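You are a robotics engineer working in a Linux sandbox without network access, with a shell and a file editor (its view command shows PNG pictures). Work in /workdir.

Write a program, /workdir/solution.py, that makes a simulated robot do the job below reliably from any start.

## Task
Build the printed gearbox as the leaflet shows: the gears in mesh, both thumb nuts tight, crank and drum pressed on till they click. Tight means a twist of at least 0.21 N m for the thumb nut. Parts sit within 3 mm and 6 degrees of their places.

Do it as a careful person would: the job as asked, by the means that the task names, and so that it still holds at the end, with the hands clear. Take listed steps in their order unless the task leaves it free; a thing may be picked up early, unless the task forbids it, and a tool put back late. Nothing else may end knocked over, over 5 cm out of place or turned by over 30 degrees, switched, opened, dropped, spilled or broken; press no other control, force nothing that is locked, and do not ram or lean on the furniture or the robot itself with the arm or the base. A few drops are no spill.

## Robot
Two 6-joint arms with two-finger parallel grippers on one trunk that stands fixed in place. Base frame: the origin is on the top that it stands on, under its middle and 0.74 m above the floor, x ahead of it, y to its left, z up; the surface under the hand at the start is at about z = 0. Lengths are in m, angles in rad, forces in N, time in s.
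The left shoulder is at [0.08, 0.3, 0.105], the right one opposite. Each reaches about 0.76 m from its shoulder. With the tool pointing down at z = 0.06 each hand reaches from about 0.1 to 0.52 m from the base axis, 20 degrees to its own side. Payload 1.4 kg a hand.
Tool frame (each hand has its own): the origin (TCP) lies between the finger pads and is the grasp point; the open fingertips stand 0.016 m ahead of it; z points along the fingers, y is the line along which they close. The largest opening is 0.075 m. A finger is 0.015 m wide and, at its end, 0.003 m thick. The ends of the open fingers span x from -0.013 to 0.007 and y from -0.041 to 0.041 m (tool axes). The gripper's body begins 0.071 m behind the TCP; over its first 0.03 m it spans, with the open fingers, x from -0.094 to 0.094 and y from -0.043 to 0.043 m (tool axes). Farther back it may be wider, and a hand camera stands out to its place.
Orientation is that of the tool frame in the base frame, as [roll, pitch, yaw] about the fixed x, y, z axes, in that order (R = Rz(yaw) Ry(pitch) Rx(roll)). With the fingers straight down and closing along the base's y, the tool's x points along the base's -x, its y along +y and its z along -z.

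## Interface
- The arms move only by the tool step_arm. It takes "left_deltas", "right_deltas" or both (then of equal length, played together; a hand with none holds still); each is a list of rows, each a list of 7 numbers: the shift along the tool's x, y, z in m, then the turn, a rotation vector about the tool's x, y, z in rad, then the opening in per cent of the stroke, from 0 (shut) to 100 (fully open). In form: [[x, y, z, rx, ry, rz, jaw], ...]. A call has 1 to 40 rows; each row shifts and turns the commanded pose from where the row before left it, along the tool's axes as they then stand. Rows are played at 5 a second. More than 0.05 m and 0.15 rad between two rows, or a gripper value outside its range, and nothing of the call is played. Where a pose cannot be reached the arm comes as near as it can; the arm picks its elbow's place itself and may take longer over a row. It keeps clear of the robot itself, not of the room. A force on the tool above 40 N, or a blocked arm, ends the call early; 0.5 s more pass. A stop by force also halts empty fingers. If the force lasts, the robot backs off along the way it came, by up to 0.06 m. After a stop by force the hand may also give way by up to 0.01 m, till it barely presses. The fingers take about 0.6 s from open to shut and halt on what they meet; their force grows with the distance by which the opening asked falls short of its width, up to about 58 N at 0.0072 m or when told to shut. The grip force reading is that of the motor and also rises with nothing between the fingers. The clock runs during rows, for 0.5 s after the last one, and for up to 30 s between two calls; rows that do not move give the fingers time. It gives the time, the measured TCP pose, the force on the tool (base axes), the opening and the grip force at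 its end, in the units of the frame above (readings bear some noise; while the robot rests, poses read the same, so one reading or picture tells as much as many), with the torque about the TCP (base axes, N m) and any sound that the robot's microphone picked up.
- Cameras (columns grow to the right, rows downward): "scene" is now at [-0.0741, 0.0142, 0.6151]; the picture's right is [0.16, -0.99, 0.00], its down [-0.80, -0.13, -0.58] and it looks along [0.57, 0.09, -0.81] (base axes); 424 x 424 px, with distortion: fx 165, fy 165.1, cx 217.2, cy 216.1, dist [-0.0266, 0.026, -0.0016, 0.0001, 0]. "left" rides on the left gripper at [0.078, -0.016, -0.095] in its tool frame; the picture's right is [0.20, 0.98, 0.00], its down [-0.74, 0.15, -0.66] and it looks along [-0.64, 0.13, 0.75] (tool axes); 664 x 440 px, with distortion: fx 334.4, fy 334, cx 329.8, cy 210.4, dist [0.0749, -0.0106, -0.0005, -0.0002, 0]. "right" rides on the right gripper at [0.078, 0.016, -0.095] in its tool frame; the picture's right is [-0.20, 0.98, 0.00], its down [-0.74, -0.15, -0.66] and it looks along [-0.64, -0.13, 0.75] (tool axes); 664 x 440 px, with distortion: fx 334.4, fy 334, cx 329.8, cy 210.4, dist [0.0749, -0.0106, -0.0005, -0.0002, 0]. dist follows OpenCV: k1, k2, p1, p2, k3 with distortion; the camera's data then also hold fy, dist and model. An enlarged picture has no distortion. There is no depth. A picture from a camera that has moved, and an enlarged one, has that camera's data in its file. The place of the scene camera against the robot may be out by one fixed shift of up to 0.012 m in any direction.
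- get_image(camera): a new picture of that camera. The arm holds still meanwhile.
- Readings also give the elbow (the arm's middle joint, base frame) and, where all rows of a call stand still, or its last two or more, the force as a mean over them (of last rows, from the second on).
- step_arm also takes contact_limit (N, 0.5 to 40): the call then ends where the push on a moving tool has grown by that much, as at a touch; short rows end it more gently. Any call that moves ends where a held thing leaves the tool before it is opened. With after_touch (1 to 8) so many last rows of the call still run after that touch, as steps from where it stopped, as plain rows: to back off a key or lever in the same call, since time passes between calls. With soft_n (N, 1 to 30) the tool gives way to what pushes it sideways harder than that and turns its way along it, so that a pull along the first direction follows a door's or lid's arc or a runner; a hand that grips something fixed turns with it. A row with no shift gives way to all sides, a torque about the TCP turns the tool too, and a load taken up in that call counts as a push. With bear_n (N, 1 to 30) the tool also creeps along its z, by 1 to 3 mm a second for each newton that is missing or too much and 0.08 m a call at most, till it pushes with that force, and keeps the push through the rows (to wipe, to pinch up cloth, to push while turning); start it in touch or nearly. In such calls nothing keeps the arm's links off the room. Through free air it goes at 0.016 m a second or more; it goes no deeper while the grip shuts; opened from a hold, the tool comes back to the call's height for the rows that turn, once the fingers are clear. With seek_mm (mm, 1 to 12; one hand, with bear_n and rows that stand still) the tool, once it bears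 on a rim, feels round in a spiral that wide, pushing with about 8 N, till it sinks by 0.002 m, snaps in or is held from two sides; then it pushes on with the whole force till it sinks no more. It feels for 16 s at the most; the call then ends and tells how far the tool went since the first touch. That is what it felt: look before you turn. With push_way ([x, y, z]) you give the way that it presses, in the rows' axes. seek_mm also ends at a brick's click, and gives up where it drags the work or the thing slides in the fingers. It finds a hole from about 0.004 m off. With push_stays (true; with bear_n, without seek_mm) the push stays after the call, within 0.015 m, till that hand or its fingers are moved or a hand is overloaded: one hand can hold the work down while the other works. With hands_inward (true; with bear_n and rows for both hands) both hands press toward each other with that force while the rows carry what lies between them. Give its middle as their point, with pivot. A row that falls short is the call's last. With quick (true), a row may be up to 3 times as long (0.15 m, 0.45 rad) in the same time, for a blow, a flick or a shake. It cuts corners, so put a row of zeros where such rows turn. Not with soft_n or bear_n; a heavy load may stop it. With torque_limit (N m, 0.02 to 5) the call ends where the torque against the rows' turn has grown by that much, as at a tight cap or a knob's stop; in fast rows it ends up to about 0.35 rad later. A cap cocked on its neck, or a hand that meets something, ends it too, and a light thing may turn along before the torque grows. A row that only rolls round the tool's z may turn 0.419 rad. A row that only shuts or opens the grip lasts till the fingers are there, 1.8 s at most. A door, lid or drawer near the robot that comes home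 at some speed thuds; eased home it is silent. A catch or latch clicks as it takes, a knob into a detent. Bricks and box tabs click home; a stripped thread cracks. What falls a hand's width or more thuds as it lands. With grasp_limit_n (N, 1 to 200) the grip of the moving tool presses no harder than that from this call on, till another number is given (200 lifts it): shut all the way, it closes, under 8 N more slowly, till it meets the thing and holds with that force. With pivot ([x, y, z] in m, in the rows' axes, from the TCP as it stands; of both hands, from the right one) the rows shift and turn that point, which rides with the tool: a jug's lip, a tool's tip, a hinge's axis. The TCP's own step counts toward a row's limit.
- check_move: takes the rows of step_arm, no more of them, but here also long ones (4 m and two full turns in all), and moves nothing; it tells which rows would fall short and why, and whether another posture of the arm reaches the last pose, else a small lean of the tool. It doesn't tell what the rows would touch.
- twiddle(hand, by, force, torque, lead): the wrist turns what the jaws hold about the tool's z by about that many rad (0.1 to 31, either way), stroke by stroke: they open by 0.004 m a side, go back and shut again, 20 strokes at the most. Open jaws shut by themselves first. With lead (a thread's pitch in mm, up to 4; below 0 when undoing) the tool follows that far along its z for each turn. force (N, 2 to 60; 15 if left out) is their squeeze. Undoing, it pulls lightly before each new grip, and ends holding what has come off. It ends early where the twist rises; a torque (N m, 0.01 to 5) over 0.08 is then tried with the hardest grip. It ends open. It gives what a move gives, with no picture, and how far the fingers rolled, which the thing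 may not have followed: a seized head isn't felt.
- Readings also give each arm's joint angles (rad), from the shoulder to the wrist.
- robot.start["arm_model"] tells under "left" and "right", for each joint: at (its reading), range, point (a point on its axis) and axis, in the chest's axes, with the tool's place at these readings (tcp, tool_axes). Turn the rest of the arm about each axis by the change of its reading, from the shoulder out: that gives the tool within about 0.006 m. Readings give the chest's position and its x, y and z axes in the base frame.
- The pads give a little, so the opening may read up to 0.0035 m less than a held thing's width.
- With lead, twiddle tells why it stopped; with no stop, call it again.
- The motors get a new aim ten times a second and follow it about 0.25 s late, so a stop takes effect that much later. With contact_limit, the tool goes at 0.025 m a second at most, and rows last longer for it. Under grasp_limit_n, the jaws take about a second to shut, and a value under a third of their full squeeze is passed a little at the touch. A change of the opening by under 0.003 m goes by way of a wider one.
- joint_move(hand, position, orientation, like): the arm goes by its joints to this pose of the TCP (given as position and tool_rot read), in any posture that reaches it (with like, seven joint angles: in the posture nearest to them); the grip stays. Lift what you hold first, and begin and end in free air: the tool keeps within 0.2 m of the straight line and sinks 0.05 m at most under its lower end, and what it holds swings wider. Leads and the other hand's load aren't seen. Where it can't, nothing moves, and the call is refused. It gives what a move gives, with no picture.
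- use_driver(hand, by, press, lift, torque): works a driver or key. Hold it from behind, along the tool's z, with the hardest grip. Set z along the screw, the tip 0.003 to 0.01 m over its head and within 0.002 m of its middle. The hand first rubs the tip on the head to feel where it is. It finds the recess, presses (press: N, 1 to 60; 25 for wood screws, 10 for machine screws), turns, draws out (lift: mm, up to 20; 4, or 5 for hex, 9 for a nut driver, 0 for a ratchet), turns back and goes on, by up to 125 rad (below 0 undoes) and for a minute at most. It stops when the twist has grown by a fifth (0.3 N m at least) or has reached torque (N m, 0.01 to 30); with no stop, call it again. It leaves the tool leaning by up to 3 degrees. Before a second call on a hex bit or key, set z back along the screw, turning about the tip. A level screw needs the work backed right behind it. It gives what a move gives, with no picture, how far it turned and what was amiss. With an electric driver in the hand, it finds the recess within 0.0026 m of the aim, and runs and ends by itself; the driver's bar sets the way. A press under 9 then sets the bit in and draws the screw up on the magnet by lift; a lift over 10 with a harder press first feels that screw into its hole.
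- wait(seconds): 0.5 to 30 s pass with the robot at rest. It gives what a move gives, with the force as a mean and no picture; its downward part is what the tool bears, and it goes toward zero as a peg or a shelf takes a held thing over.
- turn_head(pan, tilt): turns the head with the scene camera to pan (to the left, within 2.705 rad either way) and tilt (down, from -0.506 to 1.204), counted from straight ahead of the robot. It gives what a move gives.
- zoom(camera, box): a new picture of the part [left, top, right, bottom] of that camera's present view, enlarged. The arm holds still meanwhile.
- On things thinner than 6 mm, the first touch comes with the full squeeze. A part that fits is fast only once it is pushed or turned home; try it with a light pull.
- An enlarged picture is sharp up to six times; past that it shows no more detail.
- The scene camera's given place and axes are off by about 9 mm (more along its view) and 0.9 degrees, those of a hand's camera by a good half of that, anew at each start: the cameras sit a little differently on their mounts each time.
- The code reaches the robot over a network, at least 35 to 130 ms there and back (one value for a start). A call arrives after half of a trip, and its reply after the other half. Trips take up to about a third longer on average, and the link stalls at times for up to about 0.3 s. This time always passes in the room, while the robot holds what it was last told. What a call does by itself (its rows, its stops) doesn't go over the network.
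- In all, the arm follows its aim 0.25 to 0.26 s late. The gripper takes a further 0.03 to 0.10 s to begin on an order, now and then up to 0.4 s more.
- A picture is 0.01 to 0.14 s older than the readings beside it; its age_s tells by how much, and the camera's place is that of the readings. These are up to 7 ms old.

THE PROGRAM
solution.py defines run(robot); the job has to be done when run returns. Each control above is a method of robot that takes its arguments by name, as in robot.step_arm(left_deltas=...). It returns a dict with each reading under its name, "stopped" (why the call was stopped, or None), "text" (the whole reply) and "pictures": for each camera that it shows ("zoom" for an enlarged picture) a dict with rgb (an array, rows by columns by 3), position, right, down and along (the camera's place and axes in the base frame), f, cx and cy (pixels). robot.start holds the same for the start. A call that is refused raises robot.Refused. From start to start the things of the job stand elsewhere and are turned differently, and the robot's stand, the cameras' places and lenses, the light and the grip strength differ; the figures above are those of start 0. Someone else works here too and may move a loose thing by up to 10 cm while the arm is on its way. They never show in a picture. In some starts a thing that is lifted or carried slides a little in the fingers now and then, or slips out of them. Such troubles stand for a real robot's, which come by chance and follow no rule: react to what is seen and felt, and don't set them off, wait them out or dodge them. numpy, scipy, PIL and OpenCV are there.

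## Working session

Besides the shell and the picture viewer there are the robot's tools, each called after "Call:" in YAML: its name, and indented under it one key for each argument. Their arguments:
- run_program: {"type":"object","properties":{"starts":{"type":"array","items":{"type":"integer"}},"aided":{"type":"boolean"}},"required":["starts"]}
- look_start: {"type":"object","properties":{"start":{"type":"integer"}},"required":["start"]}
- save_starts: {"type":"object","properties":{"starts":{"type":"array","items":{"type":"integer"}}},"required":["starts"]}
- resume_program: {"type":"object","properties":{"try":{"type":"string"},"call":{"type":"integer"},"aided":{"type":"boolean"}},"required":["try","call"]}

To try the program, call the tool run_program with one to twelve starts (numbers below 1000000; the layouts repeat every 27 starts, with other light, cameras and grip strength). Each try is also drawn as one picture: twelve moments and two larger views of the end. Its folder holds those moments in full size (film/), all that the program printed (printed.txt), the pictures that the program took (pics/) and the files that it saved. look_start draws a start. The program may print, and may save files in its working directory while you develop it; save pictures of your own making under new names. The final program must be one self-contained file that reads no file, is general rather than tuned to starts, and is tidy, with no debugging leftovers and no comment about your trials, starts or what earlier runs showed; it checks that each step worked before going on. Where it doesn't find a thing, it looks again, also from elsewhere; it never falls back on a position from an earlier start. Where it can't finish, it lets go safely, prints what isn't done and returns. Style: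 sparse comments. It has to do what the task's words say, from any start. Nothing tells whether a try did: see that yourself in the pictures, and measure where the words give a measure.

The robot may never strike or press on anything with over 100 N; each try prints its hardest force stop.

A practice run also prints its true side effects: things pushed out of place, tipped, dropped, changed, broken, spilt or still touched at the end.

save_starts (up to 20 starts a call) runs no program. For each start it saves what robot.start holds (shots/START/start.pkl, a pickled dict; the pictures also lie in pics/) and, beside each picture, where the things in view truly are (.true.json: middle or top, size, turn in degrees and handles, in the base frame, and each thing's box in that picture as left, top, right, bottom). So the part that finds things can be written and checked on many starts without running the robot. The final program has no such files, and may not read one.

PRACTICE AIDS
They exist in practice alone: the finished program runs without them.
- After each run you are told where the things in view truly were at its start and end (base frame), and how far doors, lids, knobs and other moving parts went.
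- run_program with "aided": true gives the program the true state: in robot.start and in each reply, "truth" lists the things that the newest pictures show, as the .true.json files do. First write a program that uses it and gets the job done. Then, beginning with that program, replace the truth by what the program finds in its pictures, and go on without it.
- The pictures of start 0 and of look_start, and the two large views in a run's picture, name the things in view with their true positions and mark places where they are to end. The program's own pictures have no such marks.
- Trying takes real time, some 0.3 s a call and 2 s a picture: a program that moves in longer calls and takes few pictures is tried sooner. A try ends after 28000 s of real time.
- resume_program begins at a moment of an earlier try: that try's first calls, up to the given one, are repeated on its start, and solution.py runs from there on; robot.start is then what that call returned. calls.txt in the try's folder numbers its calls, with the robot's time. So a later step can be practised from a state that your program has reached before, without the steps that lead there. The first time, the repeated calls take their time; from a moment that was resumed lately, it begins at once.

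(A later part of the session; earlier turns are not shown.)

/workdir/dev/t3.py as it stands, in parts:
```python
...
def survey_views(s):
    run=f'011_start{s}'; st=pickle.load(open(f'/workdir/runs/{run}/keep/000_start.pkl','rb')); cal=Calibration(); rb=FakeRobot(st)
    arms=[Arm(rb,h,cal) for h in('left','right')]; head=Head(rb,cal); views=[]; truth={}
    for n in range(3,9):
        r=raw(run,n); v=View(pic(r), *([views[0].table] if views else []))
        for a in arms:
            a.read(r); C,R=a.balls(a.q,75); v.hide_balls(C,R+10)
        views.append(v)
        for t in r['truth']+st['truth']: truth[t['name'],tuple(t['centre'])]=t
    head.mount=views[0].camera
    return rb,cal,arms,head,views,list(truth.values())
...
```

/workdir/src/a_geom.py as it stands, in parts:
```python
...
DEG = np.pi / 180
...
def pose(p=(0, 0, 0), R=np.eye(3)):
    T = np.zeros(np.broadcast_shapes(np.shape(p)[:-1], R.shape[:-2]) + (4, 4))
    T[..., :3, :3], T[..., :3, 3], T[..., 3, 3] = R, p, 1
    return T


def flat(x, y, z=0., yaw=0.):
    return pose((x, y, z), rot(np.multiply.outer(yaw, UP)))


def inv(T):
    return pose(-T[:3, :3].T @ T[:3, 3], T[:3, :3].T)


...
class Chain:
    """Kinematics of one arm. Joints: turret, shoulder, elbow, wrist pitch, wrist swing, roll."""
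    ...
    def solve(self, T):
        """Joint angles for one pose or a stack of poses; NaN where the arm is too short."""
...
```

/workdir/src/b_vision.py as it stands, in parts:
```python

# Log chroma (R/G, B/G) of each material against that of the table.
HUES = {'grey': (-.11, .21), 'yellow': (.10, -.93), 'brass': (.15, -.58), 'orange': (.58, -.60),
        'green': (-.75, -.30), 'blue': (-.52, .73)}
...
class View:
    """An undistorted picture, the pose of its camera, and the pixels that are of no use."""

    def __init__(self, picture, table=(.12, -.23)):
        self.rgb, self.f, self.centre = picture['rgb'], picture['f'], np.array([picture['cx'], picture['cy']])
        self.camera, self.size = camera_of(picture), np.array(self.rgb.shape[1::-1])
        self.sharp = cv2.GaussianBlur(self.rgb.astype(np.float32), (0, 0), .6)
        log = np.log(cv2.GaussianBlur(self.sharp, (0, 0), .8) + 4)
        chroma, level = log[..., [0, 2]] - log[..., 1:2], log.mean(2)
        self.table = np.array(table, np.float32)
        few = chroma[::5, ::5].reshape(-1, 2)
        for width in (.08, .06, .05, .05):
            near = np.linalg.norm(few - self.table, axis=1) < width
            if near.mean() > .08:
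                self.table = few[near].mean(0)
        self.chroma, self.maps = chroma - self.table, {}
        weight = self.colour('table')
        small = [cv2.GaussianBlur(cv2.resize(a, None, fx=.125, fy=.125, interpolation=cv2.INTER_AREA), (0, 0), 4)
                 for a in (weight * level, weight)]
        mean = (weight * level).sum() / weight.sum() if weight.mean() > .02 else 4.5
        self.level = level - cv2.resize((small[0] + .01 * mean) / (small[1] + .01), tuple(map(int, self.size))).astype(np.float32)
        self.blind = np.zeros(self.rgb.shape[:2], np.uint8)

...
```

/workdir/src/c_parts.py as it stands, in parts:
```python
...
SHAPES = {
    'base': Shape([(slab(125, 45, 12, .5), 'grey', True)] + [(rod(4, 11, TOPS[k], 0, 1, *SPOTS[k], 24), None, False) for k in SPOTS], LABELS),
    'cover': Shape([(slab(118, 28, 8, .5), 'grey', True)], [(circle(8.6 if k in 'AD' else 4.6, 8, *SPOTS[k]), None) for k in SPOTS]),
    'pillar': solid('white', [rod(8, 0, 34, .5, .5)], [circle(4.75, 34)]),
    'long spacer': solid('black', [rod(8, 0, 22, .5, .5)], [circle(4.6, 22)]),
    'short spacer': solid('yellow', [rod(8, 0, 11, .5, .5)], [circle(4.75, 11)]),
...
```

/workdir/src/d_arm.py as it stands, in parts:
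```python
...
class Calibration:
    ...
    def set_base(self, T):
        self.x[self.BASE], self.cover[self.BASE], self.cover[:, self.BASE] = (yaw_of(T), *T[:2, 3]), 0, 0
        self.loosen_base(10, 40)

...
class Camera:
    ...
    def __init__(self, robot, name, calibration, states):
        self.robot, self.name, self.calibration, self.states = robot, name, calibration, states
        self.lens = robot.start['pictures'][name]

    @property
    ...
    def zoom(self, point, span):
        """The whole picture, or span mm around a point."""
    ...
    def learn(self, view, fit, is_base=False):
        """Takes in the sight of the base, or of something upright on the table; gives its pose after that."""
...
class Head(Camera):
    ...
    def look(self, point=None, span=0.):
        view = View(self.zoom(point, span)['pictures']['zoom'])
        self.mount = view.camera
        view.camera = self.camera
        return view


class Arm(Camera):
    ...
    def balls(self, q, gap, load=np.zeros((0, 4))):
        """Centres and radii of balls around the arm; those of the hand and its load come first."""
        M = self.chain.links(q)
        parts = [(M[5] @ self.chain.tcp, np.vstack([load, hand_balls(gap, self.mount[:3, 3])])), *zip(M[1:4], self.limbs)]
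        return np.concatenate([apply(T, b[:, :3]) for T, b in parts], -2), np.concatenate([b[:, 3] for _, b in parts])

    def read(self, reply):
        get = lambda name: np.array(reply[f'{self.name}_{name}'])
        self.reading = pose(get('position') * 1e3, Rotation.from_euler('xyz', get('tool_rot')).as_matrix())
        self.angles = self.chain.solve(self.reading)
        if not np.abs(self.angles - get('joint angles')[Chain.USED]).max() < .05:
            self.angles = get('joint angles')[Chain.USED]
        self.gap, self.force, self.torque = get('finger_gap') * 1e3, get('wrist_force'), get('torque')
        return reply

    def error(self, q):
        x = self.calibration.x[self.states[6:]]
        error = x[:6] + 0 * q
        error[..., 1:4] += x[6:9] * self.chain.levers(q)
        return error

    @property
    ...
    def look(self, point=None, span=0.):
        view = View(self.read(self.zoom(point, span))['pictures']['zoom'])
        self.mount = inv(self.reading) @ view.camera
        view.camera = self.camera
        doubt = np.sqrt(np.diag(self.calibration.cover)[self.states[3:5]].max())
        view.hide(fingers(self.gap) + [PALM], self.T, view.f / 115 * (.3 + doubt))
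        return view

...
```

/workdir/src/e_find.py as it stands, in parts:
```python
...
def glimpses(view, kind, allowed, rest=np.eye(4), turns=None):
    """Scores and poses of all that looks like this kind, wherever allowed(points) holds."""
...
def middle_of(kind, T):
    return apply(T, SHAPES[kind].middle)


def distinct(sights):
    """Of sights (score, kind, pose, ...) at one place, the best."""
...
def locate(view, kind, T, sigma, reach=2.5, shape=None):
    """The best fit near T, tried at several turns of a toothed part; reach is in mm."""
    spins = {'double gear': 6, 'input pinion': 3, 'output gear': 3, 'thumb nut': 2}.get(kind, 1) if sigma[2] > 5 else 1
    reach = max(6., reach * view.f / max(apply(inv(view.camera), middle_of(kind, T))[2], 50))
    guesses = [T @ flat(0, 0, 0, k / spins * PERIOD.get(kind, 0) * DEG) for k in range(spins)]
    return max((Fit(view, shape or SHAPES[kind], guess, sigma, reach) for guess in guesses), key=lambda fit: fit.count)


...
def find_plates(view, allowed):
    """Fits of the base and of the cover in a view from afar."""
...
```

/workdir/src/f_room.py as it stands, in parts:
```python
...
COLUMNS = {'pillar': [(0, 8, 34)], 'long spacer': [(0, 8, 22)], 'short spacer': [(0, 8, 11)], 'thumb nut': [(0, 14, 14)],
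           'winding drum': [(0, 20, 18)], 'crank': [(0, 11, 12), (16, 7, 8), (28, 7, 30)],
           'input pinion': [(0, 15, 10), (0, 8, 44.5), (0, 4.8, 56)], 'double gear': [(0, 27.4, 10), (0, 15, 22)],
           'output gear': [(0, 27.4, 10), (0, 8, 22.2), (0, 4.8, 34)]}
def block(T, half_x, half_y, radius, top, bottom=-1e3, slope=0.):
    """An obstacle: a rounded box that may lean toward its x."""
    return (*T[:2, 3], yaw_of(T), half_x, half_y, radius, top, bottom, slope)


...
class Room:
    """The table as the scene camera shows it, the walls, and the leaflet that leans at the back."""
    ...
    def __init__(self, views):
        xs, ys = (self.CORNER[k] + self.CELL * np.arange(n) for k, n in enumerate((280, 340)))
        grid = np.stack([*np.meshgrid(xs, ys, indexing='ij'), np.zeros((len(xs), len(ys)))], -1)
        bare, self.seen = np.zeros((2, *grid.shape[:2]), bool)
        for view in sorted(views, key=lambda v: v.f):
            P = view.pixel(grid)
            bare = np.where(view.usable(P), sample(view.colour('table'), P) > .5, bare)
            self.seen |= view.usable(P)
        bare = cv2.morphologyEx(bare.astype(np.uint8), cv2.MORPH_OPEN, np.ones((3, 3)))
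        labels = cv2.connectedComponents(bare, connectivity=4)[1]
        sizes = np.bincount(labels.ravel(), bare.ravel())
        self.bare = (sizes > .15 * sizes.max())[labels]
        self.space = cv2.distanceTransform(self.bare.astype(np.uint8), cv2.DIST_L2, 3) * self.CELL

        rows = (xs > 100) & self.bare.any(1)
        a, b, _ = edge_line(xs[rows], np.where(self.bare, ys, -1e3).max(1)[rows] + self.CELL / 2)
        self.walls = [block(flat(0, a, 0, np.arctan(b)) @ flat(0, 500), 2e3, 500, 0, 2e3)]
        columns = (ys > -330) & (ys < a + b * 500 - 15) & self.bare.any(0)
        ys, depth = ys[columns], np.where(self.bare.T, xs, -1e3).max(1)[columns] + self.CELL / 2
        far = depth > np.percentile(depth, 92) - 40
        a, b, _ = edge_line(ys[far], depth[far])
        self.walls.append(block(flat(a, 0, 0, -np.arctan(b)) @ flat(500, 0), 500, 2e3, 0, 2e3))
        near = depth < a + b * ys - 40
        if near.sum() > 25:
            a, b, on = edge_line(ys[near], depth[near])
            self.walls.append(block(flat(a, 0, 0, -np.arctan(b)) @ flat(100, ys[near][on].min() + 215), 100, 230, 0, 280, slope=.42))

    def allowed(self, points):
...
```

```bash
cd /workdir && python3 - <<'E'
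p='src/d_arm.py'; s=open(p).read()
s=s.replace("""        self.reading = pose(get('position') * 1e3, Rotation.from_euler('xyz', get('tool_rot')).as_matrix())
        self.angles = self.chain.solve(self.reading)
        if not np.abs(self.angles - get('joint angles')[Chain.USED]).max() < .05:
            self.angles = get('joint angles')[Chain.USED]
        self.gap, self.force, self.torque = get('finger_gap') * 1e3, get('wrist_force'), get('torque')
        return reply
""","""        self.angles = get('joint angles')[Chain.USED]
        self.note(pose(get('position') * 1e3, Rotation.from_euler('xyz', get('tool_rot')).as_matrix()))
        self.gap, self.force, self.torque = get('finger_gap') * 1e3, get('wrist_force'), get('torque')
        return reply

    def note(self, reading):
        self.reading, finer = reading, self.chain.solve(reading)
        if np.abs(finer - self.angles).max() < .05:
            self.angles = finer
""")
s=s.replace("""        view = View(self.read(self.zoom(point, span))['pictures']['zoom'])
        self.mount = inv(self.reading) @ view.camera
""","""        view = View(self.zoom(point, span)['pictures']['zoom'], self.table)
        self.note(view.camera @ inv(self.mount))
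        if point is None:
            self.table = view.table
""")
s=s.replace("""        view = View(self.zoom(point, span)['pictures']['zoom'])
        self.mount = view.camera
        view.camera = self.camera
""","""        view = View(self.zoom(point, span)['pictures']['zoom'], self.table)
        self.mount, view.camera = view.camera, view.camera @ self.slip
        if point is None:
            self.table = view.table
""")
s=s.replace("""        self.lens = robot.start['pictures'][name]
""","""        self.lens, self.table = robot.start['pictures'][name], TABLE
""")
open(p,'w').write(s)
p='src/b_vision.py'; s=open(p).read()
s=s.replace("table=(.12, -.23)","table=TABLE").replace("""# Log chroma (R/G, B/G) of each material against that of the table.
""","""# The usual log chroma (R/G, B/G) of the table, and that of each material against it.
TABLE = (.11, -.23)
""")
open(p,'w').write(s)
p='dev/t3.py'; s=open(p).read()
s=s.replace("a.read(r); C,R=a.balls(a.q,75)","C,R=a.balls(np.array([0,-35,85,62,90,0])*DEG,75)")
open(p,'w').write(s)
E
cd dev && python3 t3.py
```

```text
0 room 0.2 plates 14.1 [array([  0., 934.,   0.]), array([1270.,    0.,    0.]), array([635.62, 177.28,  -5.14])] [([0.308, 0.067, 0.033], -85.0), ([0.43, 0.08, 0.004], 81.0)]
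    base ['311,51,10 y-86 sh0.95 su0.61 n237', '311,51,10 y-86 sh0.96 su0.50 n98', '311,51,9 y-86 sh0.92 su0.54 n133']
    cover ['433,62,13 y81 sh0.99 su0.54 n147', '433,62,12 y80 sh1.00 su0.52 n86']
    2.9s pill 0.88/11 | pill 0.91/16 | pill 0.85/12 | pill 0.90/13 | shor 0.74/12 | long 0.85/13 | doub 0.87/10 | doub 0.84/9 | inpu=>PILLAR 0.38/12 | outp 0.85/11 | thum 0.88/16 | thum 0.87/15 | cran 0.86/11 | wind 0.92/13 | shor 0.80/12
    extra: ['crank 0.62 167,340']
1 room 0.1 plates 11.0 [array([  2.5 , 945.44,  -0.29]), array([1268.99,    2.5 ,    0.29]), array([665.45, 174.5 ,  -0.29])] [([0.332, 0.017, 0.033], -90.0), ([0.422, 0.062, 0.004], -90.0)]
    base ['345,13,4 y-91 sh0.95 su0.55 n189', '345,13,5 y-91 sh0.99 su0.50 n94', '345,13,5 y-91 sh0.88 su0.59 n162']
    cover ['435,57,7 y89 sh0.99 su0.53 n147', '434,57,8 y89 sh1.00 su0.52 n91']
    3.4s pill 0.91/12 | pill 0.83/8 | pill 0.88/11 | pill 0.91/7 | shor 0.72/9 | shor 0.74/8 | long 0.84/6 | doub 0.88/15 | doub 0.89/15 | inpu 0.86/17 | outp 0.82/17 | thum 0.88/9 | thum 0.86/7 | cran 0.90/13
    extra: ['winding drum 0.94 244,397', 'long spacer 0.50 140,-318']
2 room 0.1 plates 12.6 [array([ -5.  , 937.04,   0.57]), array([1274.,    0.,    0.]), array([666.93, 182.5 ,  -0.29])] [([0.333, 0.077, 0.033], -84.0), ([0.469, 0.0, 0.004], -87.0)]
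    base ['360,76,-8 y-84 sh0.99 su0.63 n235', '359,76,-7 y-84 sh0.84 su0.54 n119']
    cover ['493,-1,-1 y92 sh1.00 su0.51 n113', '340,67,0 y95 sh0.95 su0.32 n33', '493,0,-1 y93 sh1.00 su0.52 n125']
    3.6s pill 0.84/18 | pill 0.89/20 | pill 0.89/18 | pill 0.88/19 | shor 0.69/17 | shor 0.53/17 | long 0.84/16 | doub 0.90/18 | doub 0.88/21 | inpu 0.85/21 | outp=>WINDING DRUM 0.88/18 | thum 0.91/16 | thum 0.90/17 | cran 0.89/19
    extra: ['winding drum 0.90 132,174', 'long spacer 0.46 83,-313']
3 room 0.1 plates 19.6 [array([   2.5 , 1037.12,   -0.29]), array([1242.,    0.,    0.]), array([ 643.95, -112.5 ,    0.29])] [([0.308, 0.159, 0.033], -98.0), ([0.43, 0.135, 0.004], -90.0)]
    base ['307,149,0 y-98 sh0.97 su0.60 n233', '306,148,0 y-98 sh0.99 su0.54 n130']
    cover ['427,124,2 y90 sh1.00 su0.53 n145']
    3.7s pill 0.88/17 | pill 0.92/11 | pill 0.86/15 | pill 0.78/13 | shor 0.69/16 | long 0.80/12 | doub 0.89/12 | doub 0.88/13 | inpu 0.88/12 | outp 0.89/12 | thum 0.91/14 | thum 0.89/13 | cran 0.83/13 | wind 0.91/12 | shor 0.80/14
    extra: ['long spacer 0.55 296,-333', 'pillar 0.50 136,323', 'pillar 0.49 293,121']
4 room 0.1 plates 12.3 [array([  2.5 , 948.62,  -0.29]), array([1252.08,   -5.  ,   -0.57]), array([640.8 ,  68.49,   0.86])] [([0.328, 0.04, 0.033], -84.0), ([0.459, 0.09, 0.004], -87.0)]
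    base ['327,36,8 y-84 sh0.90 su0.61 n215', '328,36,7 y-84 sh0.97 su0.50 n91', '327,36,7 y-84 sh0.92 su0.56 n148']
    cover ['457,85,8 y92 sh1.00 su0.54 n147', '457,85,7 y92 sh1.00 su0.51 n78']
    3.4s pill 0.89/6 | pill 0.83/6 | pill 0.74/6 | pill 0.77/5 | shor 0.77/4 | long 0.84/5 | doub 0.84/6 | doub 0.90/9 | inpu 0.85/8 | outp 0.84/9 | thum 0.87/6 | thum 0.90/5 | cran 0.83/6 | wind 0.92/9 | shor 0.80/5
    extra: []
5 room 0.2 plates 11.1 [array([  -2.5 , 1000.39,    0.29]), array([1184.81,    2.5 ,    0.29]), array([582.09, 242.5 ,  -0.29])] [([0.286, 0.081, 0.033], -88.0), ([0.409, 0.12, 0.004], -77.0)]
    base ['280,87,-2 y-87 sh0.94 su0.59 n225', '280,87,-2 y-87 sh0.97 su0.51 n114']
    cover ['400,128,0 y104 sh1.00 su0.53 n154', '399,127,1 y104 sh1.00 su0.51 n67']
    3.8s pill 0.94/7 | pill 0.89/5 | pill 0.92/6 | pill 0.89/2 | shor 0.79/6 | long 0.83/6 | doub 0.90/9 | doub 0.79/3 | inpu 0.87/6 | outp 0.90/7 | thum 0.89/6 | thum 0.85/3 | cran 0.82/8 | wind 0.92/8 | shor 0.80/5
    extra: ['long spacer 0.67 135,323', 'long spacer 0.48 142,-320', 'long spacer 0.47 367,-306', 'long spacer 0.46 60,240']
13 room 0.3 plates 12.2 [array([   2.5 , 1028.34,   -0.29]), array([1129.53,    2.5 ,    0.29]), array([522.05, 294.5 ,  -0.29])] [([0.201, 0.166, 0.033], -90.0), ([0.309, 0.187, 0.004], -94.0), ([0.529, 0.288, 0.133], -91.0)]
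    base ['186,151,2 y-90 sh0.97 su0.57 n225', '187,151,0 y-90 sh0.97 su0.50 n93']
    cover ['293,171,2 y86 sh0.99 su0.53 n157', '293,171,2 y86 sh1.00 su0.51 n87']
    3.5s pill 0.94/15 | pill 0.92/15 | pill 0.91/14 | pill 0.93/14 | shor 0.66/15 | shor 0.85/16 | long 0.81/14 | MISSED double gear [165. 403.] | doub 0.87/16 | inpu 0.84/14 | MISSED output gear [  1. 160.] | thum 0.92/15 | thum 0.89/15 | cran 0.88/15 | wind 0.91/14
    extra: ['long spacer 0.53 305,-277']
16 room 0.1 plates 20.0 [array([ -14.99, 1136.94,    1.72]), array([1262.42,  -14.99,   -1.72]), array([656.01, -76.5 ,   0.29])] [([0.338, 0.229, 0.033], -91.0), ([0.43, 0.235, 0.004], -90.0)]
    base ['348,231,-2 y-91 sh0.96 su0.60 n220', '348,230,-1 y-91 sh0.87 su0.60 n201']
    cover ['440,236,0 y90 sh0.98 su0.53 n135', '438,235,1 y89 sh0.99 su0.51 n130']
    5.4s pill 0.90/8 | pill 0.90/9 | pill 0.89/8 | pill 0.87/8 | shor 0.86/8 | MISSED short spacer [72. 34.] | long 0.82/8 | doub 0.87/10 | doub 0.88/10 | inpu 0.86/10 | outp 0.87/10 | thum 0.89/8 | thum 0.88/9 | cran 0.89/10 | wind 0.91/11
    extra: ['pillar 0.52 551,208', 'long spacer 0.50 70,211']
```

```bash
cd /workdir && python3 - <<'E'
p='src/f_room.py'; s=open(p).read()
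s=s.replace("""            self.walls.append(block(flat(a, 0, 0, -np.arctan(b)) @ flat(100, ys[near][on].min() + 215), 100, 230, 0, 280, slope=.42))
""","""            foot = max(np.split(ys[near][on], np.nonzero(np.diff(ys[near][on]) > 80)[0] + 1), key=len)
            self.walls.append(block(flat(a, 0, 0, -np.arctan(b)) @ flat(100, foot[0] + 215), 100, 230, 0, 280, slope=.42))
""")
open(p,'w').write(s)
E
cat > dev/t4.py <<'E'
from t3 import *
for s in map(int,sys.argv[1:]):
    rb,cal,arms,head,views,truth=survey_views(s); room=Room(views)
    b,c=find_plates(views[1],room.allowed); f=b[0]; cal.set_base(f.T); head.learn(views[1],f,True)
    for v in views: v.camera=head.camera
    room=Room(views); t0=time.time(); print(s,[np.array(w[:3])*(1,1,1/DEG) for w in room.walls][2:])
    tr=[t for t in truth if t['name'] in SHAPES]; good={}; bad=[]
    for v in views[1:]:
      for k in COLUMNS:
        for sc,_,T in distinct([(sc,k,T) for sc,T in glimpses(v,k,room.allowed) if sc>.45]):
            f=locate(v,k,T,(1,1,10,5,5,2),5)
            t=min(tr,key=lambda t:np.hypot(*(middle_of(k,T)-np.array(t['centre'])*1e3)[:2])); d=np.hypot(*(middle_of(k,T)-np.array(t['centre'])*1e3)[:2])
            if d<30 and t['name']==k: good.setdefault(k,[]).append('%.0f/%.0f'%(sc*100,f.share*100))
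            else: bad.append('%s@%s %.0f/%.0f'%(k[:6],t['name'][:6] if d<35 else '%d,%d'%(*T[:2,3],),sc*100,f.share*100))
    print(' %.1fs'%(time.time()-t0),' | '.join(k[:6]+' '+' '.join(g) for k,g in good.items())); print('  BAD',' | '.join(bad))
E
cd dev && (python3 t4.py 0 2 3 > /tmp/o1 & python3 t4.py 5 13 16 > /tmp/o2; wait; cat /tmp/o1 /tmp/o2)
```

```text
0 [array([622.74, 180.69,  -5.43])]
 5.1s pillar 88/87 86/83 83/86 80/78 91/85 90/81 85/72 | windin 90/100 92/100 | crank 85/100 85/100 86/97 | double 87/95 84/97 83/89 86/92 | output 66/95 84/92 85/92 | short  76/93 74/100 80/93 | input  56/59 | long s 85/100 | thumb  88/100 87/100
  BAD windin@output 84/42 | output@windin 69/28 | windin@output 68/43 | crank@input  62/32 | windin@output 77/53 | output@windin 70/22
2 [array([665.35, 178.5 ,  -0.29])]
 6.1s pillar 84/75 79/75 89/85 89/82 88/88 84/82 | crank 89/100 89/100 | input  84/99 85/100 | double 88/95 87/94 90/98 86/93 | output 79/93 65/43 | long s 78/100 84/100 | short  69/94 53/100 | thumb  88/95 86/87 91/97 90/94
  BAD windin@132,174 90/100 | windin@output 65/59 | crank@input  71/84 | output@132,176 64/14 | long s@83,-313 46/0 | windin@output 88/62 | windin@131,179 67/100 | output@134,181 46/8 | crank@input  75/56
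3 [array([645.24, 275.5 ,   0.29])]
 7.7s pillar 89/92 86/83 78/71 85/75 84/84 92/81 88/78 86/80 | long s 79/100 80/100 | short  77/100 71/0 80/100 69/100 | thumb  91/96 89/91 88/93 88/91 91/97 | windin 91/100 54/0 91/100 | crank 82/100 83/100 | input  85/95 88/98 | double 88/93 86/95 89/96 88/99 | output 89/95 85/96
  BAD output@windin 69/28 | long s@296,-333 55/0 | thumb @short  52/44 | pillar@136,323 50/0 | windin@output 69/59 | crank@input  75/47 | pillar@293,121 49/39 | windin@output 65/40 | crank@input  75/45 | output@windin 70/30
5 [array([589.85, 243.5 ,   0.29])]
 6.0s pillar 89/95 87/82 85/87 94/85 92/83 89/82 | short  50/0 76/93 80/92 79/92 | thumb  89/100 85/86 88/96 | windin 91/100 92/96 | double 79/93 68/33 90/95 89/93 | output 90/92 87/86 88/94 | long s 77/0 83/100 | crank 73/100 82/100 | input  87/97
  BAD long s@60,240 46/0 | windin@output 86/75 | output@windin 70/36 | long s@142,-320 48/35 | long s@366,-305 46/49 | long s@135,323 67/0 | windin@output 69/41 | crank@input  72/43 | long s@367,-306 47/55 | windin@output 66/32 | input @crank 65/33 | output@windin 70/26
13 [array([528.52, 288.94,  -1.15])]
 6.4s pillar 94/79 93/80 91/86 91/81 91/72 77/0 94/89 92/78 | long s 81/100 | short  85/94 79/100 66/91 | thumb  89/92 90/85 92/97 89/100 | windin 91/100 91/100 91/100 | crank 87/100 88/97 | input  84/93 | double 86/92 87/88
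  BAD thumb @short  58/48 | crank@377,407 60/65 | input @crank 48/29 | output@windin 69/23 | crank@input  62/28 | output@windin 70/26 | long s@305,-277 53/55 | output@windin 70/28
16 [array([654.03, 406.49,  -0.29])]
 7.6s pillar 90/89 89/83 88/89 87/85 90/84 89/85 | long s 81/100 82/100 | short  80/91 86/0 | thumb  89/97 87/99 89/93 88/95 | input  84/92 86/100 | output 52/33 86/91 87/98 | crank 89/99 | double 87/89 88/100 87/99 | windin 91/96
  BAD long s@70,211 50/0 | windin@output 68/66 | crank@input  72/79 | windin@output 68/58 | long s@652,-262 58/64 | thumb @short  49/47 | pillar@551,208 52/0 | windin@output 66/34 | crank@input  74/65 | output@windin 70/36
```

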